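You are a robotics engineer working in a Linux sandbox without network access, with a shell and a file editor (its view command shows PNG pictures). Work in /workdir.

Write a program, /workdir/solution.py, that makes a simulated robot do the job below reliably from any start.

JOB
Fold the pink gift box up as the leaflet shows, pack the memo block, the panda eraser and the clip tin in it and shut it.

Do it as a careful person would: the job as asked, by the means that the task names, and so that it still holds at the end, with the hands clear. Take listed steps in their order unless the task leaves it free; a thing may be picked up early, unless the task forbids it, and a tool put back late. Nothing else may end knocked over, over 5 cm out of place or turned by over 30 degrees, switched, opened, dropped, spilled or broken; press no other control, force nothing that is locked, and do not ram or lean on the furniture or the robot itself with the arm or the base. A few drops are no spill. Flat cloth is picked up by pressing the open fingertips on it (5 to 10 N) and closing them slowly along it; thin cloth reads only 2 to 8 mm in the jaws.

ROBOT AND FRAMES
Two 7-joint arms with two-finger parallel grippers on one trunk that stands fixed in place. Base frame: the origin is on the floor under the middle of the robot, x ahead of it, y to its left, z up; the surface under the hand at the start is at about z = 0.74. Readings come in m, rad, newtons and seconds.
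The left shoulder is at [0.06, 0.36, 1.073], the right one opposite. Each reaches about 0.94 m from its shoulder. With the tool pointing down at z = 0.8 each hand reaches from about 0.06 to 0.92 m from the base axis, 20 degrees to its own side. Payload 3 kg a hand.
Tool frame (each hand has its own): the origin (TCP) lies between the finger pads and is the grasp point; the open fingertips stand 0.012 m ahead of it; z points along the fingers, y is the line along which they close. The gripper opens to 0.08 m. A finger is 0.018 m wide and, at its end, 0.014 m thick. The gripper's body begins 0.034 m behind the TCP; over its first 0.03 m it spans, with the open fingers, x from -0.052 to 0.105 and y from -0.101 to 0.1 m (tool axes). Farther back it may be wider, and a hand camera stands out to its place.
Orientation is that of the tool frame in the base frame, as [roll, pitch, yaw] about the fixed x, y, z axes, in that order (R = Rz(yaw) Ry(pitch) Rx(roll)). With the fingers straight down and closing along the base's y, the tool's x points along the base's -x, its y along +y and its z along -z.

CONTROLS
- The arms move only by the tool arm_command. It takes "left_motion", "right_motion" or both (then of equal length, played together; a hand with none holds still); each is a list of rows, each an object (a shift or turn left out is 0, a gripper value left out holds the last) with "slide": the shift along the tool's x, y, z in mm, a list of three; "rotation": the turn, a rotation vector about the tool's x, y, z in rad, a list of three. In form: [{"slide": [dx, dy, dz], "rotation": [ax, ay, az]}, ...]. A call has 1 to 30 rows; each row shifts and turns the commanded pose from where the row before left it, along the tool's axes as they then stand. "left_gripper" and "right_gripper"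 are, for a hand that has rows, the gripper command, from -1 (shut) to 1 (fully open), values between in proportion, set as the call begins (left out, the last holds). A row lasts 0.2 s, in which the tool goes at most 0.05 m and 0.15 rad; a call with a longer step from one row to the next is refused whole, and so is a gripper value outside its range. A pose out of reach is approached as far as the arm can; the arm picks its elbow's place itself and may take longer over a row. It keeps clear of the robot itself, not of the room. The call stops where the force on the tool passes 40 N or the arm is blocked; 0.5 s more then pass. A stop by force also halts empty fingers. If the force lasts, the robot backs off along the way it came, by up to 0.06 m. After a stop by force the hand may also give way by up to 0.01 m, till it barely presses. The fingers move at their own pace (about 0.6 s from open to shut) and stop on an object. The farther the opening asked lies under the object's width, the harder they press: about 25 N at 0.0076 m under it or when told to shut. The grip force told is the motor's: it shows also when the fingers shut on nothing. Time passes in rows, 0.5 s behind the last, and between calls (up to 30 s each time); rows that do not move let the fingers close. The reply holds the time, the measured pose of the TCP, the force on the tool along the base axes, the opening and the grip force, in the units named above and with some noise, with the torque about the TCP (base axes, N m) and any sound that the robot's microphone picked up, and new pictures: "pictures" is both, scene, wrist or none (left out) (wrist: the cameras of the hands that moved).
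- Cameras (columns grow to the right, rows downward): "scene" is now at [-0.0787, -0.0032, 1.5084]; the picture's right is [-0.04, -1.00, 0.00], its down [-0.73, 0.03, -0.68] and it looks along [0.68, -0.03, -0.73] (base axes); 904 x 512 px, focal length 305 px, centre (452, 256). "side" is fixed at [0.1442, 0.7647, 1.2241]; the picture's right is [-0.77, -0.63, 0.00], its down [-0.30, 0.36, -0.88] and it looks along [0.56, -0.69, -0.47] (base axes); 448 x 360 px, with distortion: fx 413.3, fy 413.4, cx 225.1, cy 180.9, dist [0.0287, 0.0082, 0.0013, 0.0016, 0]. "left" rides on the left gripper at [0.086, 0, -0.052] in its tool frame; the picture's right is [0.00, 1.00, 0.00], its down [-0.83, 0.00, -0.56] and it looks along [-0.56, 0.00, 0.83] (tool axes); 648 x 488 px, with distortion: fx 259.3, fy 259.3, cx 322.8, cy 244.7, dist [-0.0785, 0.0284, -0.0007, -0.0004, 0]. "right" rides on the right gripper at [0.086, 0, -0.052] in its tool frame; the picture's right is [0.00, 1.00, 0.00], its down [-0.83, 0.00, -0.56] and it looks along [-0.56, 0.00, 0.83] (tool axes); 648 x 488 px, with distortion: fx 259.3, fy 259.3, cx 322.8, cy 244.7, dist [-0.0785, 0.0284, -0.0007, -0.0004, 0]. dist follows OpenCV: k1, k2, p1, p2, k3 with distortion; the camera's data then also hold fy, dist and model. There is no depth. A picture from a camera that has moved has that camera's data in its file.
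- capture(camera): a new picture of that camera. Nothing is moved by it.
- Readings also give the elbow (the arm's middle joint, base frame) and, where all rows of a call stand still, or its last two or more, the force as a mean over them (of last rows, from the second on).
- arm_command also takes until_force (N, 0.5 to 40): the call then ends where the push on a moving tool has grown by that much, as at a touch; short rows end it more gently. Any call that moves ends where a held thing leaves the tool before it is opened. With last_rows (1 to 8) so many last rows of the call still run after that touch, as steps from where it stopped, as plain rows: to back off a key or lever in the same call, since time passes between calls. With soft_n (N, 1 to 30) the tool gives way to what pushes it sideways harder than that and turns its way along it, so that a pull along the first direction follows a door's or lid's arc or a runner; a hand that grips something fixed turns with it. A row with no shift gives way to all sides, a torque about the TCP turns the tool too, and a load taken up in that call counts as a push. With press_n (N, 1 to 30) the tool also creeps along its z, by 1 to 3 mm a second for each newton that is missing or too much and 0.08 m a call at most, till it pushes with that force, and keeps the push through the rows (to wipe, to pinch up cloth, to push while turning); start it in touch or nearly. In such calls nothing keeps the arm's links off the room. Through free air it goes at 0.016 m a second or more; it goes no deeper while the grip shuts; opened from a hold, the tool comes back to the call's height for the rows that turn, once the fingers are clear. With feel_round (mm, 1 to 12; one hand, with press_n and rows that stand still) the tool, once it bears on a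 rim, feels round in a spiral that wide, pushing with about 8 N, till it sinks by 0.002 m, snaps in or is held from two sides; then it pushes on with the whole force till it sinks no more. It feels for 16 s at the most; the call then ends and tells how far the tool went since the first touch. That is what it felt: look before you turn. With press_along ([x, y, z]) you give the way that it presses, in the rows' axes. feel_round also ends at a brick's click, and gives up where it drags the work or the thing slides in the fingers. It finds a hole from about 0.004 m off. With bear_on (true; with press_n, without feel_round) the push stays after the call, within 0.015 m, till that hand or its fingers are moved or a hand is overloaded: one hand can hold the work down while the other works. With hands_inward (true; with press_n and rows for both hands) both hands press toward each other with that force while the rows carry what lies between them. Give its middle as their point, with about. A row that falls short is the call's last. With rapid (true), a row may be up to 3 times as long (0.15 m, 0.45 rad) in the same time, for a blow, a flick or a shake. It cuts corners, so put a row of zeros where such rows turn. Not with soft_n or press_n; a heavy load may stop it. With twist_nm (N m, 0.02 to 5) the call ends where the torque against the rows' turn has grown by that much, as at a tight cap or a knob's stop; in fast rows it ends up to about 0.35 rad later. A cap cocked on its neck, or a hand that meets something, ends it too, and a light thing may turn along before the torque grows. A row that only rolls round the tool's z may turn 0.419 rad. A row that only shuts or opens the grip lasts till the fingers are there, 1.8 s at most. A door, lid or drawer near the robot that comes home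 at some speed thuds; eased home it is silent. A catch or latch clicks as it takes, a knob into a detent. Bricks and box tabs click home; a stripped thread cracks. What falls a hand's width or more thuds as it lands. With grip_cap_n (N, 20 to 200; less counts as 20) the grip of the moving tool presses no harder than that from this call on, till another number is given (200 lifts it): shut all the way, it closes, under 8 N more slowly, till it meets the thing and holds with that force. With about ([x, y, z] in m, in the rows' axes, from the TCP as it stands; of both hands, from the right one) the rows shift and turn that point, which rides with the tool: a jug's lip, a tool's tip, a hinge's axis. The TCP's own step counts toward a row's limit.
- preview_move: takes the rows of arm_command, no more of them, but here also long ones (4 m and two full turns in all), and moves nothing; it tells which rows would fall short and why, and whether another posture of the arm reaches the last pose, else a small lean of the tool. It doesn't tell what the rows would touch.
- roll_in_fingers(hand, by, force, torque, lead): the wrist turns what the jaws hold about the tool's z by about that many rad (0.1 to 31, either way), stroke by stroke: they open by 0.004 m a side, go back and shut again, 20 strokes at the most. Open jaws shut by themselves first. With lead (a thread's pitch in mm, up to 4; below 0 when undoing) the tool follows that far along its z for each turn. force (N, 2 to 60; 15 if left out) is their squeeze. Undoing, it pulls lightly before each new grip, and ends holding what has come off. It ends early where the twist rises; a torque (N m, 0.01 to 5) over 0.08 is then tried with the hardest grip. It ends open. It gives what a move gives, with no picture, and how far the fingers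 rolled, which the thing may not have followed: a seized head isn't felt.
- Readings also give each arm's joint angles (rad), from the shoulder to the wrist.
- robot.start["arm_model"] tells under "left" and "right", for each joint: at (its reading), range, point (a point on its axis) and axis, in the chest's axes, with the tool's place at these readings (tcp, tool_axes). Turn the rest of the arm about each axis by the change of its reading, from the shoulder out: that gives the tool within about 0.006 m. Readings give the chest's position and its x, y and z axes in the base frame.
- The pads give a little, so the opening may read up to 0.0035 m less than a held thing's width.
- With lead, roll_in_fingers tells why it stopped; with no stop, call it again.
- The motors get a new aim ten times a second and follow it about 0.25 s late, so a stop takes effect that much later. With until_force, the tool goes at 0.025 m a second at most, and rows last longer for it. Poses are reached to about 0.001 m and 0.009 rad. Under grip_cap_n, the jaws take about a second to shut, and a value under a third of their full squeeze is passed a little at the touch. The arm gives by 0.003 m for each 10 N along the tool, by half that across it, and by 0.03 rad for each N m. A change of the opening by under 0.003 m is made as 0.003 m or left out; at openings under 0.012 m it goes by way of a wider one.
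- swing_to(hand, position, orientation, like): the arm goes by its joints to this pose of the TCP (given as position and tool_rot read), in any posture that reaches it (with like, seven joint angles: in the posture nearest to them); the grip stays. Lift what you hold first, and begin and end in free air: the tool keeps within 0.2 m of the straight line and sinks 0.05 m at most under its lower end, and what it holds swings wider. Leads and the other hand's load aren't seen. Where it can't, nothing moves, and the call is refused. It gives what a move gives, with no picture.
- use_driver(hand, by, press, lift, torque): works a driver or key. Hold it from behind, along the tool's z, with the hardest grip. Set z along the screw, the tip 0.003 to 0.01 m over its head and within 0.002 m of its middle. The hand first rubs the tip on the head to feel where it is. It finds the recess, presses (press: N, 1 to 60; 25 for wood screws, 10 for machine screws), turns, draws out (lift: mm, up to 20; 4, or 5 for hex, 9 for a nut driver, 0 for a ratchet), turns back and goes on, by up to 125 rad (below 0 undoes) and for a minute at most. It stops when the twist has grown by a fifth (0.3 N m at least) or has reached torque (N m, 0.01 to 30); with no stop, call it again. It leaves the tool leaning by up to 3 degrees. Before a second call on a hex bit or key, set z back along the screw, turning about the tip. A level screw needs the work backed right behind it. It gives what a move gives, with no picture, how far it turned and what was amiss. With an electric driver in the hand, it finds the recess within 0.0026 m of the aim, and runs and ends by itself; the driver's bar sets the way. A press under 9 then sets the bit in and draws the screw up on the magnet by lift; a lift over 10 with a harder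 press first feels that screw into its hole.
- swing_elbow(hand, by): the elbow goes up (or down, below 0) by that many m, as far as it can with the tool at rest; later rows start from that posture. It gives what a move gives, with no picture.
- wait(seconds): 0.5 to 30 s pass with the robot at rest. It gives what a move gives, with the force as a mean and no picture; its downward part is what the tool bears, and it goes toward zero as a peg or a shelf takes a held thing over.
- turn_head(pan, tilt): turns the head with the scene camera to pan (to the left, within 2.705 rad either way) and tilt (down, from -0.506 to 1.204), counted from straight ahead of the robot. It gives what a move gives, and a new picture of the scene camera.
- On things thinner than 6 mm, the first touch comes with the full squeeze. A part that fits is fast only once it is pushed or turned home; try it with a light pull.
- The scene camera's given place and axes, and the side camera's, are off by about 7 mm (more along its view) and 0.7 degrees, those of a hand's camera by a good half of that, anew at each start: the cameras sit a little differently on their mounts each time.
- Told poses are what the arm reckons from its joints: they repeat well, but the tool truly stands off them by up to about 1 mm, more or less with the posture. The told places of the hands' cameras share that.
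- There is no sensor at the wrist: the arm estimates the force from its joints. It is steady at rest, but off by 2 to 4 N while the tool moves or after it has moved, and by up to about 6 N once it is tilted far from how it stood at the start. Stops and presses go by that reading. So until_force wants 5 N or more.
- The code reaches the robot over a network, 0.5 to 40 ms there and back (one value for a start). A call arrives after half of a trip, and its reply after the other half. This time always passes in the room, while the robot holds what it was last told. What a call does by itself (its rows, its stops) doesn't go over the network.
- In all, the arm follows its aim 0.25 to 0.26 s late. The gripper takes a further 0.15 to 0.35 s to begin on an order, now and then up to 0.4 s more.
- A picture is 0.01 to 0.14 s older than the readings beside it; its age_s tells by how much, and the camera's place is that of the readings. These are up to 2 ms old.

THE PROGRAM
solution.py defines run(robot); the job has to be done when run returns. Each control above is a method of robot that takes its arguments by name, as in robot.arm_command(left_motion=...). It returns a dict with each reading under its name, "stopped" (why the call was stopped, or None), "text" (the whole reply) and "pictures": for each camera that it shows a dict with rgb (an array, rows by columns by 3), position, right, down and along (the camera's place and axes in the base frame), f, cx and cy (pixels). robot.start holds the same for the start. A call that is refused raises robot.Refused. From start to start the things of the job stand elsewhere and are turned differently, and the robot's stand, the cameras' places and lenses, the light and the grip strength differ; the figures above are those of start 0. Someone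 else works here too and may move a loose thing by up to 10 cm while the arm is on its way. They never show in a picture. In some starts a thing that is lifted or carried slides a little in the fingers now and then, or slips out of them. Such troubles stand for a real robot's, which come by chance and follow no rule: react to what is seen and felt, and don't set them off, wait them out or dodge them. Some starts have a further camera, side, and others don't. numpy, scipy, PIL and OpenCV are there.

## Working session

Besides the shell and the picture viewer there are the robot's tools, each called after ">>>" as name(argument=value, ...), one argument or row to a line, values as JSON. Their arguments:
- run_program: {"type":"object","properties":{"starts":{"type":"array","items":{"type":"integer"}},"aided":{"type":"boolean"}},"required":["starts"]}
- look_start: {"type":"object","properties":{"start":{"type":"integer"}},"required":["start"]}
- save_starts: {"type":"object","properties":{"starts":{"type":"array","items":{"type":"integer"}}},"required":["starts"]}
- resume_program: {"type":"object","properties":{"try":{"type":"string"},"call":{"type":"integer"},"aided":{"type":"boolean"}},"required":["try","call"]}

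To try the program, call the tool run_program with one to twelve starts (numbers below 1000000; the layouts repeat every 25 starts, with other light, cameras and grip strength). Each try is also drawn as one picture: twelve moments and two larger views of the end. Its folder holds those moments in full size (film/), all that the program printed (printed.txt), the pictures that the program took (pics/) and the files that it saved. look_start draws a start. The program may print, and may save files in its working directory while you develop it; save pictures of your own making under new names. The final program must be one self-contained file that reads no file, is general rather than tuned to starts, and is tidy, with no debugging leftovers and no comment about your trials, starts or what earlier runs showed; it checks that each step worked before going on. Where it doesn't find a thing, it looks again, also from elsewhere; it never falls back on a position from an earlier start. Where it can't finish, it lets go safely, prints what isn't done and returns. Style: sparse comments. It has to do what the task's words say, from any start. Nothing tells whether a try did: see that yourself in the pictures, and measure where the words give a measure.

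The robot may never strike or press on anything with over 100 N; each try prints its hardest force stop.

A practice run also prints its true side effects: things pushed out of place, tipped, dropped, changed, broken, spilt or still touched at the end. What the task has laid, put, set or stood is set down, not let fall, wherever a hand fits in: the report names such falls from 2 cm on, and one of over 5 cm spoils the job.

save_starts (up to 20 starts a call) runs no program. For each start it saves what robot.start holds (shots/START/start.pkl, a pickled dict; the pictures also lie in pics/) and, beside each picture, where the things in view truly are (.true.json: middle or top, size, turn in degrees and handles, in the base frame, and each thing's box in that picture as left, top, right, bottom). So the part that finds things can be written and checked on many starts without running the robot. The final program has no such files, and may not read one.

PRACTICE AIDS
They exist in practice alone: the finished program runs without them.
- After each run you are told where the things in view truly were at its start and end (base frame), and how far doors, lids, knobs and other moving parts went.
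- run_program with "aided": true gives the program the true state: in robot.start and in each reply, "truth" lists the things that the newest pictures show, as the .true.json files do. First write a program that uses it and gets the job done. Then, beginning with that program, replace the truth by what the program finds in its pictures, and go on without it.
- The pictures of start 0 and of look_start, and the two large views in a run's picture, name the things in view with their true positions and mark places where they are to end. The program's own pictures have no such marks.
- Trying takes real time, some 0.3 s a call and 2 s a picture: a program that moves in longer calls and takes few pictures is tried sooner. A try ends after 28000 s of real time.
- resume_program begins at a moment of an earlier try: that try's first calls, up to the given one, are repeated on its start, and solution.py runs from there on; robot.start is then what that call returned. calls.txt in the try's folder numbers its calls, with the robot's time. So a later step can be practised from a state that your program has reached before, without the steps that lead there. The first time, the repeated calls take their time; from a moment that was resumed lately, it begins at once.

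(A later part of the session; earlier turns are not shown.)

>>> run_program(
  starts=[31046,52068,641076,73087,8528,95210,160330,27457,380584,4964,59772,710850],
)

```text
start 31046: the program ran to its end; ended at 1093 s after 558 calls; force stops 0; side effects: none; picture: runs/087_start31046/film.png
truly, at the start (base frame, m): pink gift box middle [0.71, 0.21, 0.741], turned -13.0 degrees; memo block middle [0.741, -0.066, 0.753], turned 99.0 degrees; pink gift box inside top [0.71, 0.212, 0.743], turned -13.0 degrees; panda eraser middle [0.662, -0.074, 0.752], turned 90.0 degrees; clip tin middle [0.829, -0.057, 0.753], turned 96.0 degrees; pink gift box left back ear middle [0.62, 0.339, 0.741], turned to 0.0 degrees (shut 90.0, open 0.0); pink gift box left side middle [0.596, 0.236, 0.741], turned to 0.0 degrees (shut 90.0, open 0.0); blue present tray middle [0.749, -0.065, 0.746], turned 6.0 degrees; pink gift box left lid wing middle [0.653, 0.439, 0.741], turned to 0.0 degrees (shut 90.0, open 0.0); pink gift box back wall middle [0.733, 0.314, 0.741], turned to -0.0 degrees (shut 90.0, open 0.0); pink gift box left front ear middle [0.573, 0.131, 0.741], turned to -0.0 degrees (shut 90.0, open 0.0); pink gift box inner wall middle [0.674, 0.052, 0.741], turned to 0.0 degrees (shut 90.0, open 0.0); pink gift box lid middle [0.755, 0.412, 0.741], turned to 0.0 degrees (shut 90.0, open 0.0); pink gift box wall top middle [0.68, 0.079, 0.741], turned to -0.0 degrees (shut 90.0, open 0.0); pink gift box front wall middle [0.686, 0.106, 0.741], turned to -0.0 degrees (shut 90.0, open 0.0); pink gift box right front ear middle [0.799, 0.08, 0.741], turned to -0.0 degrees (shut 90.0, open 0.0)
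truly, at the end (base frame, m): pink gift box middle [0.609, 0.134, 0.741], turned 0.0 degrees; memo block middle [0.644, 0.149, 0.752], turned 91.0 degrees; pink gift box inside top [0.609, 0.136, 0.743], turned 0.0 degrees; panda eraser middle [0.628, 0.099, 0.751], turned 180.0 degrees; clip tin middle [0.57, 0.151, 0.752], turned 75.0 degrees; pink gift box wall top middle [0.61, 0.056, 0.791], turned to 80.8 degrees (shut 90.0, open 0.0); pink gift box front wall middle [0.61, 0.052, 0.766], turned to 89.5 degrees (shut 90.0, open 0.0); pink gift box inner wall middle [0.61, 0.059, 0.767], turned to 98.2 degrees (shut 90.0, open 0.0); pink gift box lid flap middle [0.61, 0.064, 0.764], turned to 84.9 degrees (shut 90.0, open 0.0); pink gift box right front ear middle [0.672, 0.056, 0.766], turned to 89.6 degrees (shut 90.0, open 0.0); pink gift box left front ear middle [0.547, 0.055, 0.766], turned to 89.6 degrees (shut 90.0, open 0.0); blue present tray middle [0.749, -0.065, 0.746], turned 6.0 degrees; pink gift box lid middle [0.609, 0.141, 0.787], turned to 94.8 degrees (shut 90.0, open 0.0); pink gift box left lid wing middle [0.522, 0.139, 0.768], turned to 88.8 degrees (shut 90.0, open 0.0); pink gift box left side middle [0.518, 0.134, 0.766], turned to 89.6 degrees (shut 90.0, open 0.0); pink gift box left back ear middle [0.545, 0.212, 0.766], turned to 89.8 degrees (shut 90.0, open 0.0)
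truly, parts that move: pink gift box left back ear turns from 90 (shut) to 0 (open) degrees: 0 at the start, -24.4 to 156.6 on the way, 89.8 at the end; pink gift box left side turns from 90 (shut) to 0 (open) degrees: 0 at the start, -0.2 to 146.7 on the way, 89.6 at the end; pink gift box left lid wing turns from 90 (shut) to 0 (open) degrees: 0 at the start, -0.6 to 153 on the way, 88.8 at the end; pink gift box back wall turns from 90 (shut) to 0 (open) degrees: -0 at the start, -4.8 to 90.5 on the way, 87.6 at the end; pink gift box left front ear turns from 90 (shut) to 0 (open) degrees: -0 at the start, -24 to 156.5 on the way, 89.6 at the end; pink gift box inner wall turns from 90 (shut) to 0 (open) degrees: 0 at the start, 0 to 107.9 on the way, 98.2 at the end; pink gift box lid turns from 90 (shut) to 0 (open) degrees: 0 at the start, -0.2 to 94.8 on the way, 94.8 at the end; pink gift box wall top turns from 90 (shut) to 0 (open) degrees: -0 at the start, -0.4 to 97.4 on the way, 80.8 at the end
The box is folded, packed and shut.

start 52068: the program ran to its end; ended at 1041 s after 533 calls; force stops 0; side effects: none; picture: runs/087_start52068/film.png
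truly, at the start (base frame, m): pink gift box middle [0.647, 0.168, 0.741], turned -10.0 degrees; memo block middle [0.558, -0.177, 0.753], turned 172.0 degrees; pink gift box inside top [0.647, 0.169, 0.743], turned -10.0 degrees; panda eraser middle [0.543, -0.255, 0.752], turned 163.0 degrees; clip tin middle [0.575, -0.09, 0.753], turned 169.0 degrees; pink gift box back wall middle [0.665, 0.272, 0.741], turned to -0.0 degrees (shut 90.0, open 0.0); pink gift box left back ear middle [0.55, 0.292, 0.741], turned to 0.0 degrees (shut 90.0, open 0.0); pink gift box left side middle [0.532, 0.187, 0.741], turned to 0.0 degrees (shut 90.0, open 0.0); pink gift box lid middle [0.682, 0.372, 0.741], turned to 0.0 degrees (shut 90.0, open 0.0); pink gift box left lid wing middle [0.578, 0.393, 0.741], turned to 0.0 degrees (shut 90.0, open 0.0); blue present tray middle [0.56, -0.169, 0.746], turned 79.0 degrees; pink gift box right back ear middle [0.779, 0.252, 0.741], turned to 0.0 degrees (shut 90.0, open 0.0); pink gift box right side middle [0.761, 0.148, 0.741], turned to 0.0 degrees (shut 90.0, open 0.0); pink gift box front wall middle [0.629, 0.063, 0.741], turned to -0.0 degrees (shut 90.0, open 0.0); pink gift box left front ear middle [0.514, 0.082, 0.741], turned to -0.0 degrees (shut 90.0, open 0.0); pink gift box wall top middle [0.624, 0.035, 0.741], turned to -0.0 degrees (shut 90.0, open 0.0)
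truly, at the end (base frame, m): pink gift box middle [0.56, 0.104, 0.741], turned 0.0 degrees; memo block middle [0.595, 0.119, 0.752], turned -180.0 degrees; pink gift box inside top [0.56, 0.106, 0.743], turned 0.0 degrees; panda eraser middle [0.579, 0.069, 0.751], turned -178.0 degrees; clip tin middle [0.523, 0.12, 0.752], turned 140.0 degrees; pink gift box wall top middle [0.56, 0.026, 0.791], turned to 79.4 degrees (shut 90.0, open 0.0); pink gift box front wall middle [0.56, 0.022, 0.766], turned to 89.5 degrees (shut 90.0, open 0.0); pink gift box inner wall middle [0.56, 0.029, 0.768], turned to 99.6 degrees (shut 90.0, open 0.0); pink gift box lid flap middle [0.56, 0.034, 0.766], turned to 85.4 degrees (shut 90.0, open 0.0); blue present tray middle [0.56, -0.169, 0.746], turned 79.0 degrees; pink gift box left front ear middle [0.497, 0.026, 0.766], turned to 89.6 degrees (shut 90.0, open 0.0); pink gift box right front ear middle [0.622, 0.026, 0.766], turned to 89.6 degrees (shut 90.0, open 0.0); pink gift box lid middle [0.56, 0.111, 0.788], turned to 94.3 degrees (shut 90.0, open 0.0); pink gift box left lid wing middle [0.472, 0.109, 0.769], turned to 87.9 degrees (shut 90.0, open 0.0); pink gift box left side middle [0.468, 0.104, 0.766], turned to 89.5 degrees (shut 90.0, open 0.0); pink gift box left back ear middle [0.496, 0.183, 0.766], turned to 89.8 degrees (shut 90.0, open 0.0)
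truly, parts that move: pink gift box back wall turns from 90 (shut) to 0 (open) degrees: -0 at the start, -9.3 to 90.5 on the way, 87.6 at the end; pink gift box left back ear turns from 90 (shut) to 0 (open) degrees: 0 at the start, -22.6 to 157.2 on the way, 89.8 at the end; pink gift box left side turns from 90 (shut) to 0 (open) degrees: 0 at the start, -0.1 to 146 on the way, 89.5 at the end; pink gift box lid turns from 90 (shut) to 0 (open) degrees: 0 at the start, -2.7 to 94.3 on the way, 94.3 at the end; pink gift box left lid wing turns from 90 (shut) to 0 (open) degrees: 0 at the start, -0.1 to 151.2 on the way, 87.9 at the end; pink gift box right back ear turns from 90 (shut) to 0 (open) degrees: 0 at the start, -23 to 160.8 on the way, 89.8 at the end; pink gift box right side turns from 90 (shut) to 0 (open) degrees: 0 at the start, 0 to 146.2 on the way, 89.5 at the end; pink gift box front wall turns from 90 (shut) to 0 (open) degrees: -0 at the start, -1.7 to 91.8 on the way, 89.5 at the end
The box is folded, packed and shut.

start 641076: the program ran to its end; ended at 1048 s after 532 calls; force stops 0; side effects: none; picture: runs/087_start641076/film.png
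truly, at the start (base frame, m): pink gift box middle [0.642, 0.247, 0.741], turned -5.0 degrees; memo block middle [0.658, -0.07, 0.753], turned -75.0 degrees; pink gift box inside top [0.642, 0.249, 0.743], turned -5.0 degrees; panda eraser middle [0.736, -0.053, 0.752], turned -84.0 degrees; clip tin middle [0.572, -0.089, 0.753], turned -78.0 degrees; pink gift box left back ear middle [0.535, 0.362, 0.741], turned to 0.0 degrees (shut 90.0, open 0.0); pink gift box left side middle [0.526, 0.257, 0.741], turned to 0.0 degrees (shut 90.0, open 0.0); pink gift box left lid wing middle [0.554, 0.466, 0.741], turned to 0.0 degrees (shut 90.0, open 0.0); pink gift box back wall middle [0.651, 0.353, 0.741], turned to -0.0 degrees (shut 90.0, open 0.0); pink gift box lid middle [0.659, 0.454, 0.741], turned to 0.0 degrees (shut 90.0, open 0.0); pink gift box left front ear middle [0.517, 0.15, 0.741], turned to -0.0 degrees (shut 90.0, open 0.0); blue present tray middle [0.65, -0.072, 0.746], turned -168.0 degrees; pink gift box front wall middle [0.633, 0.141, 0.741], turned to -0.0 degrees (shut 90.0, open 0.0); pink gift box right back ear middle [0.766, 0.343, 0.741], turned to 0.0 degrees (shut 90.0, open 0.0); pink gift box wall top middle [0.631, 0.114, 0.741], turned to -0.0 degrees (shut 90.0, open 0.0); pink gift box lid flap middle [0.667, 0.55, 0.741], turned to 0.0 degrees (shut 90.0, open 0.0)
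truly, at the end (base frame, m): pink gift box middle [0.602, 0.141, 0.741], turned 0.0 degrees; memo block middle [0.637, 0.154, 0.752], turned -90.0 degrees; pink gift box inside top [0.602, 0.143, 0.743], turned 0.0 degrees; panda eraser middle [0.618, 0.108, 0.751], turned 6.0 degrees; clip tin middle [0.565, 0.156, 0.752], turned -119.0 degrees; pink gift box wall top middle [0.603, 0.063, 0.791], turned to 79.9 degrees (shut 90.0, open 0.0); blue present tray middle [0.65, -0.071, 0.746], turned -167.0 degrees; pink gift box front wall middle [0.603, 0.059, 0.766], turned to 89.5 degrees (shut 90.0, open 0.0); pink gift box inner wall middle [0.603, 0.066, 0.768], turned to 99.2 degrees (shut 90.0, open 0.0); pink gift box lid flap middle [0.603, 0.071, 0.764], turned to 85.0 degrees (shut 90.0, open 0.0); pink gift box right front ear middle [0.665, 0.063, 0.766], turned to 89.6 degrees (shut 90.0, open 0.0); pink gift box left front ear middle [0.54, 0.062, 0.766], turned to 89.6 degrees (shut 90.0, open 0.0); pink gift box lid middle [0.602, 0.148, 0.787], turned to 94.7 degrees (shut 90.0, open 0.0); pink gift box left lid wing middle [0.515, 0.145, 0.768], turned to 87.9 degrees (shut 90.0, open 0.0); pink gift box left side middle [0.511, 0.141, 0.766], turned to 89.6 degrees (shut 90.0, open 0.0); pink gift box left back ear middle [0.538, 0.219, 0.766], turned to 89.9 degrees (shut 90.0, open 0.0)
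truly, parts that move: pink gift box left back ear turns from 90 (shut) to 0 (open) degrees: 0 at the start, -22.4 to 157 on the way, 89.9 at the end; pink gift box left side turns from 90 (shut) to 0 (open) degrees: 0 at the start, -0.1 to 145.9 on the way, 89.6 at the end; pink gift box left lid wing turns from 90 (shut) to 0 (open) degrees: 0 at the start, -3.2 to 150.7 on the way, 87.9 at the end; pink gift box back wall turns from 90 (shut) to 0 (open) degrees: -0 at the start, -5.7 to 90.5 on the way, 87.7 at the end; pink gift box lid turns from 90 (shut) to 0 (open) degrees: 0 at the start, -0.2 to 94.7 on the way, 94.7 at the end; pink gift box left front ear turns from 90 (shut) to 0 (open) degrees: -0 at the start, -22.1 to 157.2 on the way, 89.6 at the end; pink gift box front wall turns from 90 (shut) to 0 (open) degrees: -0 at the start, -1.6 to 91.6 on the way, 89.5 at the end; pink gift box right back ear turns from 90 (shut) to 0 (open) degrees: 0 at the start, -21.6 to 158.3 on the way, 89.9 at the end
The box is folded, packed and shut.

start 73087: the program ran to its end; ended at 1082 s after 566 calls; force stops 1, the hardest at 40 N; side effects: none; picture: runs/087_start73087/film.png
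truly, at the start (base frame, m): pink gift box middle [0.719, 0.289, 0.741], turned 9.0 degrees; memo block middle [0.766, -0.13, 0.753], turned -144.0 degrees; pink gift box inside top [0.718, 0.29, 0.743], turned 9.0 degrees; panda eraser middle [0.81, -0.197, 0.752], turned -153.0 degrees; clip tin middle [0.718, -0.057, 0.753], turned -147.0 degrees; pink gift box left side middle [0.604, 0.27, 0.741], turned to 0.0 degrees (shut 90.0, open 0.0); pink gift box left front ear middle [0.622, 0.164, 0.741], turned to -0.0 degrees (shut 90.0, open 0.0); pink gift box left back ear middle [0.587, 0.374, 0.741], turned to 0.0 degrees (shut 90.0, open 0.0); pink gift box left lid wing middle [0.58, 0.479, 0.741], turned to 0.0 degrees (shut 90.0, open 0.0); pink gift box front wall middle [0.736, 0.184, 0.741], turned to -0.0 degrees (shut 90.0, open 0.0); pink gift box back wall middle [0.701, 0.394, 0.741], turned to -0.0 degrees (shut 90.0, open 0.0); pink gift box wall top middle [0.741, 0.156, 0.741], turned to -0.0 degrees (shut 90.0, open 0.0); pink gift box inner wall middle [0.745, 0.129, 0.741], turned to -0.0 degrees (shut 90.0, open 0.0); blue present tray middle [0.762, -0.124, 0.746], turned 123.0 degrees; pink gift box lid middle [0.684, 0.493, 0.741], turned to 0.0 degrees (shut 90.0, open 0.0)
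truly, at the end (base frame, m): pink gift box middle [0.61, 0.152, 0.741], turned 0.0 degrees; memo block middle [0.645, 0.167, 0.752], turned 180.0 degrees; pink gift box inside top [0.61, 0.154, 0.743], turned 0.0 degrees; panda eraser middle [0.628, 0.117, 0.751], turned 180.0 degrees; clip tin middle [0.572, 0.167, 0.752], turned -145.0 degrees; pink gift box wall top middle [0.61, 0.074, 0.791], turned to 80.6 degrees (shut 90.0, open 0.0); pink gift box front wall middle [0.61, 0.07, 0.766], turned to 89.5 degrees (shut 90.0, open 0.0); pink gift box inner wall middle [0.61, 0.077, 0.767], turned to 98.5 degrees (shut 90.0, open 0.0); pink gift box lid flap middle [0.61, 0.082, 0.765], turned to 85.4 degrees (shut 90.0, open 0.0); pink gift box left front ear middle [0.548, 0.074, 0.766], turned to 89.6 degrees (shut 90.0, open 0.0); pink gift box right front ear middle [0.673, 0.074, 0.766], turned to 89.6 degrees (shut 90.0, open 0.0); pink gift box lid middle [0.61, 0.159, 0.788], turned to 94.3 degrees (shut 90.0, open 0.0); pink gift box left lid wing middle [0.523, 0.157, 0.769], turned to 88.9 degrees (shut 90.0, open 0.0); pink gift box left side middle [0.519, 0.152, 0.766], turned to 89.6 degrees (shut 90.0, open 0.0); pink gift box left back ear middle [0.546, 0.231, 0.766], turned to 89.8 degrees (shut 90.0, open 0.0); blue present tray middle [0.762, -0.124, 0.746], turned 123.0 degrees
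truly, parts that move: pink gift box left side turns from 90 (shut) to 0 (open) degrees: 0 at the start, 0 to 145.6 on the way, 89.6 at the end; pink gift box left front ear turns from 90 (shut) to 0 (open) degrees: -0 at the start, -21.1 to 156.9 on the way, 89.6 at the end; pink gift box left back ear turns from 90 (shut) to 0 (open) degrees: 0 at the start, -21.4 to 156.1 on the way, 89.8 at the end; pink gift box left lid wing turns from 90 (shut) to 0 (open) degrees: 0 at the start, -0.8 to 153.1 on the way, 88.9 at the end; pink gift box front wall turns from 90 (shut) to 0 (open) degrees: -0 at the start, -1.9 to 91.9 on the way, 89.5 at the end; pink gift box back wall turns from 90 (shut) to 0 (open) degrees: -0 at the start, -8.8 to 90.5 on the way, 87.6 at the end; pink gift box wall top turns from 90 (shut) to 0 (open) degrees: -0 at the start, -0.4 to 97.8 on the way, 80.6 at the end; pink gift box inner wall turns from 90 (shut) to 0 (open) degrees: -0 at the start, -0 to 109.3 on the way, 98.5 at the end
The box is folded, packed and shut.

start 8528: the program ran to its end; ended at 1117 s after 579 calls; force stops 1, the hardest at 40 N; side effects: none; picture: runs/087_start8528/film.png
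truly, at the start (base frame, m): pink gift box middle [0.645, 0.308, 0.741], turned 28.0 degrees; memo block middle [0.727, -0.122, 0.753], turned 79.0 degrees; pink gift box inside top [0.644, 0.309, 0.743], turned 28.0 degrees; panda eraser middle [0.649, -0.103, 0.752], turned 70.0 degrees; clip tin middle [0.813, -0.142, 0.753], turned 76.0 degrees; pink gift box left side middle [0.543, 0.252, 0.741], turned to 0.0 degrees (shut 90.0, open 0.0); pink gift box left back ear middle [0.493, 0.345, 0.741], turned to 0.0 degrees (shut 90.0, open 0.0); pink gift box back wall middle [0.594, 0.401, 0.741], turned to -0.0 degrees (shut 90.0, open 0.0); pink gift box left front ear middle [0.594, 0.158, 0.741], turned to -0.0 degrees (shut 90.0, open 0.0); pink gift box front wall middle [0.696, 0.214, 0.741], turned to -0.0 degrees (shut 90.0, open 0.0); pink gift box left lid wing middle [0.452, 0.442, 0.741], turned to 0.0 degrees (shut 90.0, open 0.0); pink gift box wall top middle [0.709, 0.19, 0.741], turned to -0.0 degrees (shut 90.0, open 0.0); pink gift box lid middle [0.546, 0.49, 0.741], turned to -0.0 degrees (shut 90.0, open 0.0); pink gift box inner wall middle [0.722, 0.166, 0.741], turned to -0.0 degrees (shut 90.0, open 0.0); pink gift box right side middle [0.747, 0.363, 0.741], turned to 0.0 degrees (shut 90.0, open 0.0); pink gift box right back ear middle [0.697, 0.456, 0.741], turned to 0.0 degrees (shut 90.0, open 0.0)
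truly, at the end (base frame, m): pink gift box middle [0.558, 0.098, 0.741], turned 1.0 degrees; memo block middle [0.593, 0.112, 0.752], turned 91.0 degrees; pink gift box inside top [0.558, 0.1, 0.743], turned 1.0 degrees; panda eraser middle [0.576, 0.063, 0.751], turned -177.0 degrees; clip tin middle [0.519, 0.111, 0.752], turned 62.0 degrees; pink gift box wall top middle [0.559, 0.019, 0.791], turned to 79.2 degrees (shut 90.0, open 0.0); pink gift box front wall middle [0.559, 0.016, 0.766], turned to 89.5 degrees (shut 90.0, open 0.0); pink gift box inner wall middle [0.559, 0.023, 0.768], turned to 99.8 degrees (shut 90.0, open 0.0); pink gift box lid flap middle [0.559, 0.028, 0.764], turned to 84.9 degrees (shut 90.0, open 0.0); pink gift box left front ear middle [0.496, 0.019, 0.766], turned to 89.6 degrees (shut 90.0, open 0.0); pink gift box right front ear middle [0.621, 0.02, 0.766], turned to 89.6 degrees (shut 90.0, open 0.0); pink gift box lid middle [0.558, 0.105, 0.787], turned to 94.9 degrees (shut 90.0, open 0.0); pink gift box left lid wing middle [0.471, 0.102, 0.768], turned to 89.0 degrees (shut 90.0, open 0.0); pink gift box left side middle [0.466, 0.097, 0.766], turned to 89.7 degrees (shut 90.0, open 0.0); pink gift box left back ear middle [0.493, 0.176, 0.766], turned to 89.8 degrees (shut 90.0, open 0.0); blue present tray middle [0.735, -0.123, 0.746], turned -14.0 degrees
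truly, parts that move: pink gift box left side turns from 90 (shut) to 0 (open) degrees: 0 at the start, 0 to 146.6 on the way, 89.7 at the end; pink gift box left back ear turns from 90 (shut) to 0 (open) degrees: 0 at the start, -24.2 to 156.5 on the way, 89.8 at the end; pink gift box back wall turns from 90 (shut) to 0 (open) degrees: -0 at the start, -9.9 to 90.5 on the way, 87.6 at the end; pink gift box left front ear turns from 90 (shut) to 0 (open) degrees: -0 at the start, -23.8 to 157.4 on the way, 89.6 at the end; pink gift box front wall turns from 90 (shut) to 0 (open) degrees: -0 at the start, -2.5 to 91.5 on the way, 89.5 at the end; pink gift box left lid wing turns from 90 (shut) to 0 (open) degrees: 0 at the start, 0 to 153 on the way, 89 at the end; pink gift box wall top turns from 90 (shut) to 0 (open) degrees: -0 at the start, -0.4 to 98.1 on the way, 79.2 at the end; pink gift box lid turns from 90 (shut) to 0 (open) degrees: -0 at the start, -0.2 to 94.9 on the way, 94.9 at the end
The box is folded, packed and shut.

start 95210: the program ran to its end; ended at 1088 s after 553 calls; force stops 0; side effects: none; picture: runs/087_start95210/film.png
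truly, at the start (base frame, m): pink gift box middle [0.653, 0.103, 0.741], turned 32.0 degrees; memo block middle [0.691, -0.247, 0.753], turned 86.0 degrees; pink gift box inside top [0.652, 0.105, 0.743], turned 32.0 degrees; panda eraser middle [0.611, -0.237, 0.752], turned 77.0 degrees; clip tin middle [0.778, -0.257, 0.753], turned 83.0 degrees; pink gift box back wall middle [0.596, 0.193, 0.741], turned to -0.0 degrees (shut 90.0, open 0.0); pink gift box left back ear middle [0.498, 0.132, 0.741], turned to 0.0 degrees (shut 90.0, open 0.0); pink gift box left side middle [0.554, 0.042, 0.741], turned to 0.0 degrees (shut 90.0, open 0.0); pink gift box lid middle [0.543, 0.279, 0.741], turned to -0.0 degrees (shut 90.0, open 0.0); pink gift box right back ear middle [0.695, 0.254, 0.741], turned to 0.0 degrees (shut 90.0, open 0.0); pink gift box right side middle [0.751, 0.165, 0.741], turned to -0.0 degrees (shut 90.0, open 0.0); pink gift box left lid wing middle [0.451, 0.226, 0.741], turned to 0.0 degrees (shut 90.0, open 0.0); pink gift box front wall middle [0.709, 0.013, 0.741], turned to -0.0 degrees (shut 90.0, open 0.0); pink gift box left front ear middle [0.611, -0.049, 0.741], turned to -0.0 degrees (shut 90.0, open 0.0); pink gift box wall top middle [0.724, -0.011, 0.741], turned to -0.0 degrees (shut 90.0, open 0.0); pink gift box right lid wing middle [0.631, 0.338, 0.741], turned to 0.0 degrees (shut 90.0, open 0.0)
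truly, at the end (base frame, m): pink gift box middle [0.607, 0.072, 0.741], turned -1.0 degrees; memo block middle [0.643, 0.087, 0.752], turned 89.0 degrees; pink gift box inside top [0.607, 0.074, 0.743], turned -1.0 degrees; panda eraser middle [0.623, 0.039, 0.751], turned 179.0 degrees; clip tin middle [0.57, 0.091, 0.752], turned 69.0 degrees; pink gift box wall top middle [0.606, -0.006, 0.791], turned to 79.7 degrees (shut 90.0, open 0.0); pink gift box front wall middle [0.606, -0.01, 0.766], turned to 89.5 degrees (shut 90.0, open 0.0); pink gift box inner wall middle [0.606, -0.002, 0.768], turned to 99.4 degrees (shut 90.0, open 0.0); pink gift box lid flap middle [0.606, 0.002, 0.764], turned to 84.9 degrees (shut 90.0, open 0.0); pink gift box right front ear middle [0.669, -0.007, 0.766], turned to 89.6 degrees (shut 90.0, open 0.0); pink gift box left front ear middle [0.544, -0.006, 0.766], turned to 89.6 degrees (shut 90.0, open 0.0); pink gift box lid middle [0.607, 0.079, 0.787], turned to 94.9 degrees (shut 90.0, open 0.0); blue present tray middle [0.699, -0.248, 0.746], turned -7.0 degrees; pink gift box left lid wing middle [0.52, 0.078, 0.768], turned to 88.9 degrees (shut 90.0, open 0.0); pink gift box left side middle [0.515, 0.073, 0.766], turned to 89.7 degrees (shut 90.0, open 0.0); pink gift box left back ear middle [0.544, 0.151, 0.766], turned to 89.8 degrees (shut 90.0, open 0.0)
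truly, parts that move: pink gift box back wall turns from 90 (shut) to 0 (open) degrees: -0 at the start, -8.9 to 90.5 on the way, 87.6 at the end; pink gift box left back ear turns from 90 (shut) to 0 (open) degrees: 0 at the start, -25.2 to 155 on the way, 89.8 at the end; pink gift box left side turns from 90 (shut) to 0 (open) degrees: 0 at the start, -0.1 to 146.9 on the way, 89.7 at the end; pink gift box lid turns from 90 (shut) to 0 (open) degrees: -0 at the start, -0.3 to 94.9 on the way, 94.9 at the end; pink gift box right back ear turns from 90 (shut) to 0 (open) degrees: 0 at the start, -21.8 to 155.8 on the way, 89.8 at the end; pink gift box right side turns from 90 (shut) to 0 (open) degrees: -0 at the start, -0 to 145.8 on the way, 89.7 at the end; pink gift box left lid wing turns from 90 (shut) to 0 (open) degrees: 0 at the start, 0 to 152.9 on the way, 88.9 at the end; pink gift box front wall turns from 90 (shut) to 0 (open) degrees: -0 at the start, -1.1 to 91.5 on the way, 89.5 at the end
The box is folded, packed and shut.

start 160330: the program ran to its end; ended at 1060 s after 537 calls; force stops 0; side effects: none; picture: runs/087_start160330/film.png
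truly, at the start (base frame, m): pink gift box middle [0.594, 0.06, 0.741], turned 28.0 degrees; memo block middle [0.654, -0.31, 0.753], turned 52.0 degrees; pink gift box inside top [0.593, 0.061, 0.743], turned 28.0 degrees; panda eraser middle [0.594, -0.257, 0.752], turned 43.0 degrees; clip tin middle [0.721, -0.367, 0.753], turned 49.0 degrees; pink gift box right side middle [0.697, 0.114, 0.741], turned to -0.0 degrees (shut 90.0, open 0.0); pink gift box back wall middle [0.544, 0.154, 0.741], turned to -0.0 degrees (shut 90.0, open 0.0); pink gift box right back ear middle [0.647, 0.207, 0.741], turned to 0.0 degrees (shut 90.0, open 0.0); pink gift box front wall middle [0.644, -0.034, 0.741], turned to -0.0 degrees (shut 90.0, open 0.0); pink gift box right front ear middle [0.747, 0.019, 0.741], turned to -0.0 degrees (shut 90.0, open 0.0); pink gift box wall top middle [0.657, -0.059, 0.741], turned to -0.0 degrees (shut 90.0, open 0.0); pink gift box left side middle [0.491, 0.005, 0.741], turned to 0.0 degrees (shut 90.0, open 0.0); pink gift box left back ear middle [0.442, 0.099, 0.741], turned to 0.0 degrees (shut 90.0, open 0.0); pink gift box lid middle [0.497, 0.243, 0.741], turned to -0.0 degrees (shut 90.0, open 0.0); pink gift box right lid wing middle [0.589, 0.295, 0.741], turned to 0.0 degrees (shut 90.0, open 0.0); pink gift box inner wall middle [0.669, -0.083, 0.741], turned to -0.0 degrees (shut 90.0, open 0.0)
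truly, at the end (base frame, m): pink gift box middle [0.555, 0.07, 0.741], turned 0.0 degrees; memo block middle [0.589, 0.084, 0.752], turned 90.0 degrees; pink gift box inside top [0.555, 0.072, 0.743], turned 0.0 degrees; panda eraser middle [0.573, 0.033, 0.751], turned -179.0 degrees; clip tin middle [0.516, 0.084, 0.752], turned 49.0 degrees; pink gift box wall top middle [0.556, -0.009, 0.791], turned to 81.6 degrees (shut 90.0, open 0.0); pink gift box front wall middle [0.556, -0.012, 0.766], turned to 89.5 degrees (shut 90.0, open 0.0); pink gift box inner wall middle [0.556, -0.005, 0.767], turned to 97.6 degrees (shut 90.0, open 0.0); pink gift box lid flap middle [0.556, 0.0, 0.765], turned to 85.3 degrees (shut 90.0, open 0.0); pink gift box right front ear middle [0.618, -0.008, 0.766], turned to 89.6 degrees (shut 90.0, open 0.0); pink gift box left front ear middle [0.493, -0.009, 0.766], turned to 89.6 degrees (shut 90.0, open 0.0); pink gift box lid middle [0.555, 0.077, 0.788], turned to 94.4 degrees (shut 90.0, open 0.0); pink gift box left lid wing middle [0.468, 0.074, 0.769], turned to 87.9 degrees (shut 90.0, open 0.0); pink gift box left side middle [0.464, 0.07, 0.766], turned to 89.5 degrees (shut 90.0, open 0.0); pink gift box left back ear middle [0.491, 0.148, 0.766], turned to 89.6 degrees (shut 90.0, open 0.0); pink gift box back wall middle [0.555, 0.153, 0.766], turned to 87.5 degrees (shut 90.0, open 0.0)
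truly, parts that move: pink gift box right side turns from 90 (shut) to 0 (open) degrees: -0 at the start, -0 to 145.7 on the way, 89.5 at the end; pink gift box back wall turns from 90 (shut) to 0 (open) degrees: -0 at the start, -5.2 to 90.5 on the way, 87.5 at the end; pink gift box right back ear turns from 90 (shut) to 0 (open) degrees: 0 at the start, -21.7 to 157.9 on the way, 89.7 at the end; pink gift box front wall turns from 90 (shut) to 0 (open) degrees: -0 at the start, -1.4 to 91.7 on the way, 89.5 at the end; pink gift box right front ear turns from 90 (shut) to 0 (open) degrees: -0 at the start, -21.3 to 155.6 on the way, 89.6 at the end; pink gift box wall top turns from 90 (shut) to 0 (open) degrees: -0 at the start, -0.5 to 98.3 on the way, 81.6 at the end; pink gift box left side turns from 90 (shut) to 0 (open) degrees: 0 at the start, -0.1 to 146.2 on the way, 89.5 at the end; pink gift box left back ear turns from 90 (shut) to 0 (open) degrees: 0 at the start, -23.1 to 157.8 on the way, 89.6 at the end
The box is folded, packed and shut.

start 27457: the program ran to its end; ended at 1089 s after 546 calls; force stops 0; side effects: none; picture: runs/087_start27457/film.png
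truly, at the start (base frame, m): pink gift box middle [0.514, 0.095, 0.741], turned -2.0 degrees; memo block middle [0.516, -0.215, 0.753], turned -65.0 degrees; pink gift box inside top [0.514, 0.097, 0.743], turned -2.0 degrees; panda eraser middle [0.59, -0.186, 0.752], turned -74.0 degrees; clip tin middle [0.434, -0.248, 0.753], turned -68.0 degrees; blue present tray middle [0.508, -0.218, 0.746], turned -158.0 degrees; pink gift box inner wall middle [0.509, -0.067, 0.741], turned to -0.0 degrees (shut 90.0, open 0.0); pink gift box back wall middle [0.517, 0.201, 0.741], turned to -0.0 degrees (shut 90.0, open 0.0); pink gift box wall top middle [0.51, -0.039, 0.741], turned to -0.0 degrees (shut 90.0, open 0.0); pink gift box right back ear middle [0.633, 0.197, 0.741], turned to 0.0 degrees (shut 90.0, open 0.0); pink gift box lid middle [0.52, 0.302, 0.741], turned to 0.0 degrees (shut 90.0, open 0.0); pink gift box right lid wing middle [0.626, 0.302, 0.741], turned to 0.0 degrees (shut 90.0, open 0.0); pink gift box front wall middle [0.511, -0.011, 0.741], turned to -0.0 degrees (shut 90.0, open 0.0); pink gift box right side middle [0.63, 0.092, 0.741], turned to 0.0 degrees (shut 90.0, open 0.0); pink gift box left front ear middle [0.395, -0.009, 0.741], turned to -0.0 degrees (shut 90.0, open 0.0); pink gift box left back ear middle [0.401, 0.204, 0.741], turned to 0.0 degrees (shut 90.0, open 0.0)
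truly, at the end (base frame, m): pink gift box middle [0.558, 0.072, 0.741], turned 0.0 degrees; memo block middle [0.593, 0.086, 0.752], turned -90.0 degrees; pink gift box inside top [0.558, 0.074, 0.743], turned 0.0 degrees; panda eraser middle [0.575, 0.036, 0.751], turned -1.0 degrees; clip tin middle [0.519, 0.087, 0.752], turned -82.0 degrees; pink gift box wall top middle [0.557, -0.007, 0.791], turned to 81.5 degrees (shut 90.0, open 0.0); pink gift box front wall middle [0.557, -0.01, 0.766], turned to 89.5 degrees (shut 90.0, open 0.0); pink gift box inner wall middle [0.557, -0.003, 0.767], turned to 97.8 degrees (shut 90.0, open 0.0); pink gift box lid flap middle [0.557, 0.002, 0.764], turned to 84.5 degrees (shut 90.0, open 0.0); pink gift box left front ear middle [0.495, -0.006, 0.766], turned to 89.6 degrees (shut 90.0, open 0.0); pink gift box right front ear middle [0.62, -0.007, 0.766], turned to 89.6 degrees (shut 90.0, open 0.0); blue present tray middle [0.508, -0.218, 0.746], turned -158.0 degrees; pink gift box lid middle [0.558, 0.079, 0.787], turned to 94.9 degrees (shut 90.0, open 0.0); pink gift box left lid wing middle [0.47, 0.077, 0.768], turned to 88.2 degrees (shut 90.0, open 0.0); pink gift box left side middle [0.466, 0.072, 0.766], turned to 89.7 degrees (shut 90.0, open 0.0); pink gift box left back ear middle [0.494, 0.151, 0.766], turned to 89.8 degrees (shut 90.0, open 0.0)
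truly, parts that move: pink gift box inner wall turns from 90 (shut) to 0 (open) degrees: -0 at the start, -0 to 109.4 on the way, 97.8 at the end; pink gift box back wall turns from 90 (shut) to 0 (open) degrees: -0 at the start, -5.9 to 90.5 on the way, 87.6 at the end; pink gift box wall top turns from 90 (shut) to 0 (open) degrees: -0 at the start, -0.4 to 98.3 on the way, 81.5 at the end; pink gift box right back ear turns from 90 (shut) to 0 (open) degrees: 0 at the start, -24.2 to 157.1 on the way, 89.7 at the end; pink gift box lid turns from 90 (shut) to 0 (open) degrees: 0 at the start, -0.2 to 94.9 on the way, 94.9 at the end; pink gift box right lid wing turns from 90 (shut) to 0 (open) degrees: 0 at the start, 0 to 150.2 on the way, 87.9 at the end; pink gift box front wall turns from 90 (shut) to 0 (open) degrees: -0 at the start, -1.2 to 91.4 on the way, 89.5 at the end; pink gift box right side turns from 90 (shut) to 0 (open) degrees: 0 at the start, 0 to 146.6 on the way, 89.7 at the end
The box is folded, packed and shut.

start 380584: the program ran to its end; ended at 1040 s after 541 calls; force stops 0; side effects: none; picture: runs/087_start380584/film.png
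truly, at the start (base frame, m): pink gift box middle [0.707, 0.237, 0.741], turned -5.0 degrees; memo block middle [0.682, -0.128, 0.753], turned -43.0 degrees; pink gift box inside top [0.707, 0.238, 0.743], turned -5.0 degrees; panda eraser middle [0.74, -0.073, 0.752], turned -52.0 degrees; clip tin middle [0.619, -0.19, 0.753], turned -46.0 degrees; pink gift box left side middle [0.591, 0.246, 0.741], turned to 0.0 degrees (shut 90.0, open 0.0); pink gift box back wall middle [0.715, 0.343, 0.741], turned to -0.0 degrees (shut 90.0, open 0.0); pink gift box left back ear middle [0.6, 0.352, 0.741], turned to 0.0 degrees (shut 90.0, open 0.0); pink gift box front wall middle [0.698, 0.131, 0.741], turned to -0.0 degrees (shut 90.0, open 0.0); pink gift box left front ear middle [0.582, 0.139, 0.741], turned to -0.0 degrees (shut 90.0, open 0.0); pink gift box wall top middle [0.696, 0.103, 0.741], turned to -0.0 degrees (shut 90.0, open 0.0); pink gift box right side middle [0.822, 0.227, 0.741], turned to 0.0 degrees (shut 90.0, open 0.0); pink gift box inner wall middle [0.693, 0.076, 0.741], turned to -0.0 degrees (shut 90.0, open 0.0); pink gift box right back ear middle [0.831, 0.333, 0.741], turned to 0.0 degrees (shut 90.0, open 0.0); pink gift box lid middle [0.724, 0.443, 0.741], turned to 0.0 degrees (shut 90.0, open 0.0); pink gift box left lid wing middle [0.618, 0.455, 0.741], turned to 0.0 degrees (shut 90.0, open 0.0)
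truly, at the end (base frame, m): pink gift box middle [0.61, 0.135, 0.741], turned 0.0 degrees; memo block middle [0.646, 0.149, 0.752], turned -90.0 degrees; pink gift box inside top [0.61, 0.137, 0.743], turned 0.0 degrees; panda eraser middle [0.627, 0.1, 0.751], turned -1.0 degrees; clip tin middle [0.574, 0.15, 0.752], turned -59.0 degrees; pink gift box wall top middle [0.61, 0.057, 0.791], turned to 81.7 degrees (shut 90.0, open 0.0); pink gift box front wall middle [0.61, 0.053, 0.766], turned to 89.5 degrees (shut 90.0, open 0.0); pink gift box inner wall middle [0.61, 0.06, 0.767], turned to 97.4 degrees (shut 90.0, open 0.0); pink gift box lid flap middle [0.61, 0.065, 0.765], turned to 85.4 degrees (shut 90.0, open 0.0); pink gift box right front ear middle [0.672, 0.056, 0.766], turned to 89.6 degrees (shut 90.0, open 0.0); pink gift box left front ear middle [0.547, 0.057, 0.766], turned to 89.6 degrees (shut 90.0, open 0.0); blue present tray middle [0.676, -0.134, 0.746], turned -136.0 degrees; pink gift box lid middle [0.61, 0.142, 0.788], turned to 94.3 degrees (shut 90.0, open 0.0); pink gift box left lid wing middle [0.523, 0.14, 0.769], turned to 87.8 degrees (shut 90.0, open 0.0); pink gift box left side middle [0.519, 0.136, 0.766], turned to 89.5 degrees (shut 90.0, open 0.0); pink gift box left back ear middle [0.547, 0.214, 0.766], turned to 89.8 degrees (shut 90.0, open 0.0)
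truly, parts that move: pink gift box left side turns from 90 (shut) to 0 (open) degrees: 0 at the start, 0 to 146.3 on the way, 89.5 at the end; pink gift box back wall turns from 90 (shut) to 0 (open) degrees: -0 at the start, -5.8 to 90.5 on the way, 87.6 at the end; pink gift box left back ear turns from 90 (shut) to 0 (open) degrees: 0 at the start, -23.3 to 155.7 on the way, 89.8 at the end; pink gift box front wall turns from 90 (shut) to 0 (open) degrees: -0 at the start, -1.1 to 91.7 on the way, 89.5 at the end; pink gift box left front ear turns from 90 (shut) to 0 (open) degrees: -0 at the start, -23 to 157.4 on the way, 89.6 at the end; pink gift box wall top turns from 90 (shut) to 0 (open) degrees: -0 at the start, -0.4 to 98.3 on the way, 81.7 at the end; pink gift box right side turns from 90 (shut) to 0 (open) degrees: 0 at the start, 0 to 146 on the way, 89.5 at the end; pink gift box inner wall turns from 90 (shut) to 0 (open) degrees: -0 at the start, -0 to 107.9 on the way, 97.4 at the end
The box is folded, packed and shut.

start 4964: the program ran to its end; ended at 860 s after 526 calls; force stops 5, the hardest at 46 N; side effects: none; picture: runs/087_start4964/film.png
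truly, at the start (base frame, m): pink gift box middle [0.647, 0.138, 0.741], turned -6.0 degrees; memo block middle [0.646, -0.229, 0.753], turned -176.0 degrees; pink gift box inside top [0.648, 0.14, 0.743], turned -6.0 degrees; panda eraser middle [0.648, -0.309, 0.752], turned 175.0 degrees; clip tin middle [0.644, -0.141, 0.753], turned -179.0 degrees; blue present tray middle [0.646, -0.221, 0.746], turned 91.0 degrees; pink gift box left side middle [0.532, 0.149, 0.741], turned to 0.0 degrees (shut 90.0, open 0.0); pink gift box left back ear middle [0.542, 0.254, 0.741], turned to 0.0 degrees (shut 90.0, open 0.0); pink gift box left front ear middle [0.522, 0.042, 0.741], turned to -0.0 degrees (shut 90.0, open 0.0); pink gift box back wall middle [0.658, 0.244, 0.741], turned to -0.0 degrees (shut 90.0, open 0.0); pink gift box front wall middle [0.637, 0.032, 0.741], turned to -0.0 degrees (shut 90.0, open 0.0); pink gift box wall top middle [0.634, 0.005, 0.741], turned to -0.0 degrees (shut 90.0, open 0.0); pink gift box left lid wing middle [0.562, 0.358, 0.741], turned to 0.0 degrees (shut 90.0, open 0.0); pink gift box inner wall middle [0.632, -0.023, 0.741], turned to 0.0 degrees (shut 90.0, open 0.0); pink gift box lid middle [0.667, 0.344, 0.741], turned to 0.0 degrees (shut 90.0, open 0.0); pink gift box right side middle [0.763, 0.127, 0.741], turned to 0.0 degrees (shut 90.0, open 0.0)
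truly, at the end (base frame, m): pink gift box middle [0.549, 0.135, 0.742], turned -6.0 degrees; memo block middle [0.646, -0.229, 0.753], turned -176.0 degrees; pink gift box inside top [0.549, 0.136, 0.743], turned -6.0 degrees; panda eraser middle [0.648, -0.309, 0.752], turned 175.0 degrees; clip tin middle [0.644, -0.141, 0.753], turned -179.0 degrees; pink gift box inner wall middle [0.54, 0.047, 0.794], turned to 71.0 degrees (shut 90.0, open 0.0); pink gift box wall top middle [0.538, 0.024, 0.784], turned to 40.4 degrees (shut 90.0, open 0.0); pink gift box front wall middle [0.539, 0.038, 0.761], turned to 52.3 degrees (shut 90.0, open 0.0); pink gift box left front ear middle [0.477, 0.062, 0.768], turned to 88.3 degrees (shut 90.0, open 0.0); pink gift box right front ear middle [0.605, 0.049, 0.768], turned to 88.3 degrees (shut 90.0, open 0.0); pink gift box lid middle [0.571, 0.34, 0.748], turned to 6.1 degrees (shut 90.0, open 0.0); pink gift box left side middle [0.456, 0.144, 0.767], turned to 85.6 degrees (shut 90.0, open 0.0); pink gift box lid flap middle [0.581, 0.436, 0.757], turned to 1.2 degrees (shut 90.0, open 0.0); pink gift box right side middle [0.642, 0.125, 0.767], turned to 85.4 degrees (shut 90.0, open 0.0); pink gift box right lid wing middle [0.676, 0.333, 0.749], turned to 0.5 degrees (shut 90.0, open 0.0); pink gift box back wall middle [0.56, 0.24, 0.742], turned to -1.5 degrees (shut 90.0, open 0.0)
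truly, parts that move: pink gift box left side turns from 90 (shut) to 0 (open) degrees: 0 at the start, -0.1 to 146.2 on the way, 85.6 at the end; pink gift box left back ear turns from 90 (shut) to 0 (open) degrees: 0 at the start, -23.1 to 156.6 on the way, 90.1 at the end; pink gift box left front ear turns from 90 (shut) to 0 (open) degrees: -0 at the start, -22.8 to 157 on the way, 88.3 at the end; pink gift box back wall turns from 90 (shut) to 0 (open) degrees: -0 at the start, -11.5 to 2.7 on the way, -1.5 at the end; pink gift box front wall turns from 90 (shut) to 0 (open) degrees: -0 at the start, -1.6 to 91.7 on the way, 52.3 at the end; pink gift box wall top turns from 90 (shut) to 0 (open) degrees: -0 at the start, -0.4 to 78.2 on the way, 40.4 at the end; pink gift box left lid wing turns from 90 (shut) to 0 (open) degrees: 0 at the start, 0 to 0 on the way, -0 at the end; pink gift box inner wall turns from 90 (shut) to 0 (open) degrees: 0 at the start, 0 to 119.3 on the way, 71 at the end
Stopped: the tabs aren't in their slots. Not done: the tabs, the back wall and the flap, the wings, the packing, shutting the lid.

start 59772: the program ran to its end; ended at 1154 s after 599 calls; force stops 2, the hardest at 40 N; side effects: none; picture: runs/087_start59772/film.png
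truly, at the start (base frame, m): pink gift box middle [0.589, 0.139, 0.741], turned 22.0 degrees; memo block middle [0.543, -0.221, 0.753], turned 6.0 degrees; pink gift box inside top [0.588, 0.141, 0.743], turned 22.0 degrees; panda eraser middle [0.539, -0.141, 0.752], turned -3.0 degrees; clip tin middle [0.549, -0.308, 0.753], turned 3.0 degrees; blue present tray middle [0.544, -0.229, 0.746], turned -87.0 degrees; pink gift box left back ear middle [0.442, 0.195, 0.741], turned to 0.0 degrees (shut 90.0, open 0.0); pink gift box back wall middle [0.549, 0.238, 0.741], turned to -0.0 degrees (shut 90.0, open 0.0); pink gift box left side middle [0.481, 0.096, 0.741], turned to 0.0 degrees (shut 90.0, open 0.0); pink gift box left lid wing middle [0.412, 0.296, 0.741], turned to 0.0 degrees (shut 90.0, open 0.0); pink gift box lid middle [0.512, 0.332, 0.741], turned to 0.0 degrees (shut 90.0, open 0.0); pink gift box left front ear middle [0.52, -0.003, 0.741], turned to -0.0 degrees (shut 90.0, open 0.0); pink gift box right back ear middle [0.657, 0.28, 0.741], turned to 0.0 degrees (shut 90.0, open 0.0); pink gift box front wall middle [0.628, 0.041, 0.741], turned to -0.0 degrees (shut 90.0, open 0.0); pink gift box right side middle [0.697, 0.182, 0.741], turned to 0.0 degrees (shut 90.0, open 0.0); pink gift box wall top middle [0.638, 0.015, 0.741], turned to -0.0 degrees (shut 90.0, open 0.0)
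truly, at the end (base frame, m): pink gift box middle [0.567, 0.08, 0.741], turned 0.0 degrees; memo block middle [0.602, 0.093, 0.752], turned 0.0 degrees; pink gift box inside top [0.567, 0.082, 0.743], turned 0.0 degrees; panda eraser middle [0.586, 0.044, 0.751], turned -2.0 degrees; clip tin middle [0.529, 0.093, 0.752], turned -32.0 degrees; pink gift box wall top middle [0.567, 0.002, 0.791], turned to 81.2 degrees (shut 90.0, open 0.0); pink gift box front wall middle [0.567, -0.002, 0.766], turned to 89.5 degrees (shut 90.0, open 0.0); pink gift box inner wall middle [0.567, 0.005, 0.767], turned to 97.9 degrees (shut 90.0, open 0.0); pink gift box lid flap middle [0.567, 0.01, 0.764], turned to 84.9 degrees (shut 90.0, open 0.0); pink gift box right front ear middle [0.63, 0.002, 0.766], turned to 89.6 degrees (shut 90.0, open 0.0); pink gift box left front ear middle [0.505, 0.001, 0.766], turned to 89.6 degrees (shut 90.0, open 0.0); blue present tray middle [0.544, -0.229, 0.746], turned -87.0 degrees; pink gift box lid middle [0.567, 0.087, 0.787], turned to 94.9 degrees (shut 90.0, open 0.0); pink gift box left lid wing middle [0.48, 0.084, 0.768], turned to 89.2 degrees (shut 90.0, open 0.0); pink gift box left side middle [0.475, 0.08, 0.766], turned to 89.7 degrees (shut 90.0, open 0.0); pink gift box left back ear middle [0.502, 0.158, 0.766], turned to 89.8 degrees (shut 90.0, open 0.0)
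truly, parts that move: pink gift box left back ear turns from 90 (shut) to 0 (open) degrees: 0 at the start, -25.3 to 157.7 on the way, 89.8 at the end; pink gift box back wall turns from 90 (shut) to 0 (open) degrees: -0 at the start, -7 to 90.6 on the way, 87.6 at the end; pink gift box left side turns from 90 (shut) to 0 (open) degrees: 0 at the start, 0 to 147 on the way, 89.7 at the end; pink gift box left lid wing turns from 90 (shut) to 0 (open) degrees: 0 at the start, 0 to 153.9 on the way, 89.2 at the end; pink gift box lid turns from 90 (shut) to 0 (open) degrees: 0 at the start, -2.9 to 94.9 on the way, 94.9 at the end; pink gift box left front ear turns from 90 (shut) to 0 (open) degrees: -0 at the start, -24.9 to 156.9 on the way, 89.6 at the end; pink gift box right back ear turns from 90 (shut) to 0 (open) degrees: 0 at the start, -23.8 to 157.5 on the way, 89.8 at the end; pink gift box front wall turns from 90 (shut) to 0 (open) degrees: -0 at the start, -1.3 to 91.3 on the way, 89.5 at the end
The box is folded, packed and shut.

start 710850: the program ran to its end; ended at 1012 s after 518 calls; force stops 0; side effects: none; picture: runs/087_start710850/film.png
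truly, at the start (base frame, m): pink gift box middle [0.591, 0.111, 0.741], turned -13.0 degrees; memo block middle [0.663, -0.159, 0.753], turned 112.0 degrees; pink gift box inside top [0.591, 0.113, 0.743], turned -13.0 degrees; panda eraser middle [0.587, -0.185, 0.752], turned 103.0 degrees; clip tin middle [0.746, -0.131, 0.753], turned 109.0 degrees; pink gift box lid middle [0.636, 0.313, 0.741], turned to 0.0 degrees (shut 90.0, open 0.0); pink gift box back wall middle [0.614, 0.215, 0.741], turned to -0.0 degrees (shut 90.0, open 0.0); pink gift box left lid wing middle [0.533, 0.339, 0.741], turned to 0.0 degrees (shut 90.0, open 0.0); pink gift box left back ear middle [0.501, 0.239, 0.741], turned to 0.0 degrees (shut 90.0, open 0.0); pink gift box lid flap middle [0.657, 0.408, 0.741], turned to 0.0 degrees (shut 90.0, open 0.0); pink gift box right lid wing middle [0.74, 0.294, 0.741], turned to 0.0 degrees (shut 90.0, open 0.0); pink gift box right back ear middle [0.727, 0.189, 0.741], turned to 0.0 degrees (shut 90.0, open 0.0); pink gift box left side middle [0.477, 0.136, 0.741], turned to 0.0 degrees (shut 90.0, open 0.0); pink gift box right side middle [0.704, 0.086, 0.741], turned to 0.0 degrees (shut 90.0, open 0.0); blue present tray middle [0.67, -0.157, 0.746], turned 19.0 degrees; pink gift box inner wall middle [0.556, -0.047, 0.741], turned to 0.0 degrees (shut 90.0, open 0.0)
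truly, at the end (base frame, m): pink gift box middle [0.56, 0.085, 0.741], turned 0.0 degrees; memo block middle [0.595, 0.1, 0.752], turned 89.0 degrees; pink gift box inside top [0.56, 0.087, 0.743], turned 0.0 degrees; panda eraser middle [0.577, 0.05, 0.751], turned 179.0 degrees; clip tin middle [0.524, 0.099, 0.752], turned 95.0 degrees; pink gift box wall top middle [0.559, 0.007, 0.791], turned to 80.4 degrees (shut 90.0, open 0.0); pink gift box front wall middle [0.559, 0.003, 0.766], turned to 89.5 degrees (shut 90.0, open 0.0); pink gift box inner wall middle [0.559, 0.01, 0.768], turned to 98.8 degrees (shut 90.0, open 0.0); pink gift box lid flap middle [0.559, 0.015, 0.765], turned to 85.1 degrees (shut 90.0, open 0.0); pink gift box right front ear middle [0.622, 0.007, 0.766], turned to 89.6 degrees (shut 90.0, open 0.0); pink gift box left front ear middle [0.497, 0.007, 0.766], turned to 89.6 degrees (shut 90.0, open 0.0); blue present tray middle [0.67, -0.156, 0.746], turned 19.0 degrees; pink gift box lid middle [0.56, 0.092, 0.788], turned to 94.3 degrees (shut 90.0, open 0.0); pink gift box left lid wing middle [0.473, 0.09, 0.769], turned to 90.0 degrees (shut 90.0, open 0.0); pink gift box left side middle [0.468, 0.085, 0.766], turned to 89.5 degrees (shut 90.0, open 0.0); pink gift box left back ear middle [0.496, 0.164, 0.766], turned to 89.7 degrees (shut 90.0, open 0.0)
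truly, parts that move: pink gift box lid turns from 90 (shut) to 0 (open) degrees: 0 at the start, -0.2 to 94.3 on the way, 94.3 at the end; pink gift box back wall turns from 90 (shut) to 0 (open) degrees: -0 at the start, -5.8 to 90.5 on the way, 87.6 at the end; pink gift box left lid wing turns from 90 (shut) to 0 (open) degrees: 0 at the start, 0 to 155.5 on the way, 90 at the end; pink gift box left back ear turns from 90 (shut) to 0 (open) degrees: 0 at the start, -23.7 to 156.9 on the way, 89.7 at the end; pink gift box lid flap turns from 90 (shut) to 0 (open) degrees: 0 at the start, 0 to 96.5 on the way, 85.1 at the end; pink gift box right lid wing turns from 90 (shut) to 0 (open) degrees: 0 at the start, 0 to 150.2 on the way, 87.9 at the end; pink gift box right back ear turns from 90 (shut) to 0 (open) degrees: 0 at the start, -20.4 to 157.6 on the way, 89.7 at the end; pink gift box left side turns from 90 (shut) to 0 (open) degrees: 0 at the start, -0.2 to 146.4 on the way, 89.5 at the end
The box is folded, packed and shut.
```

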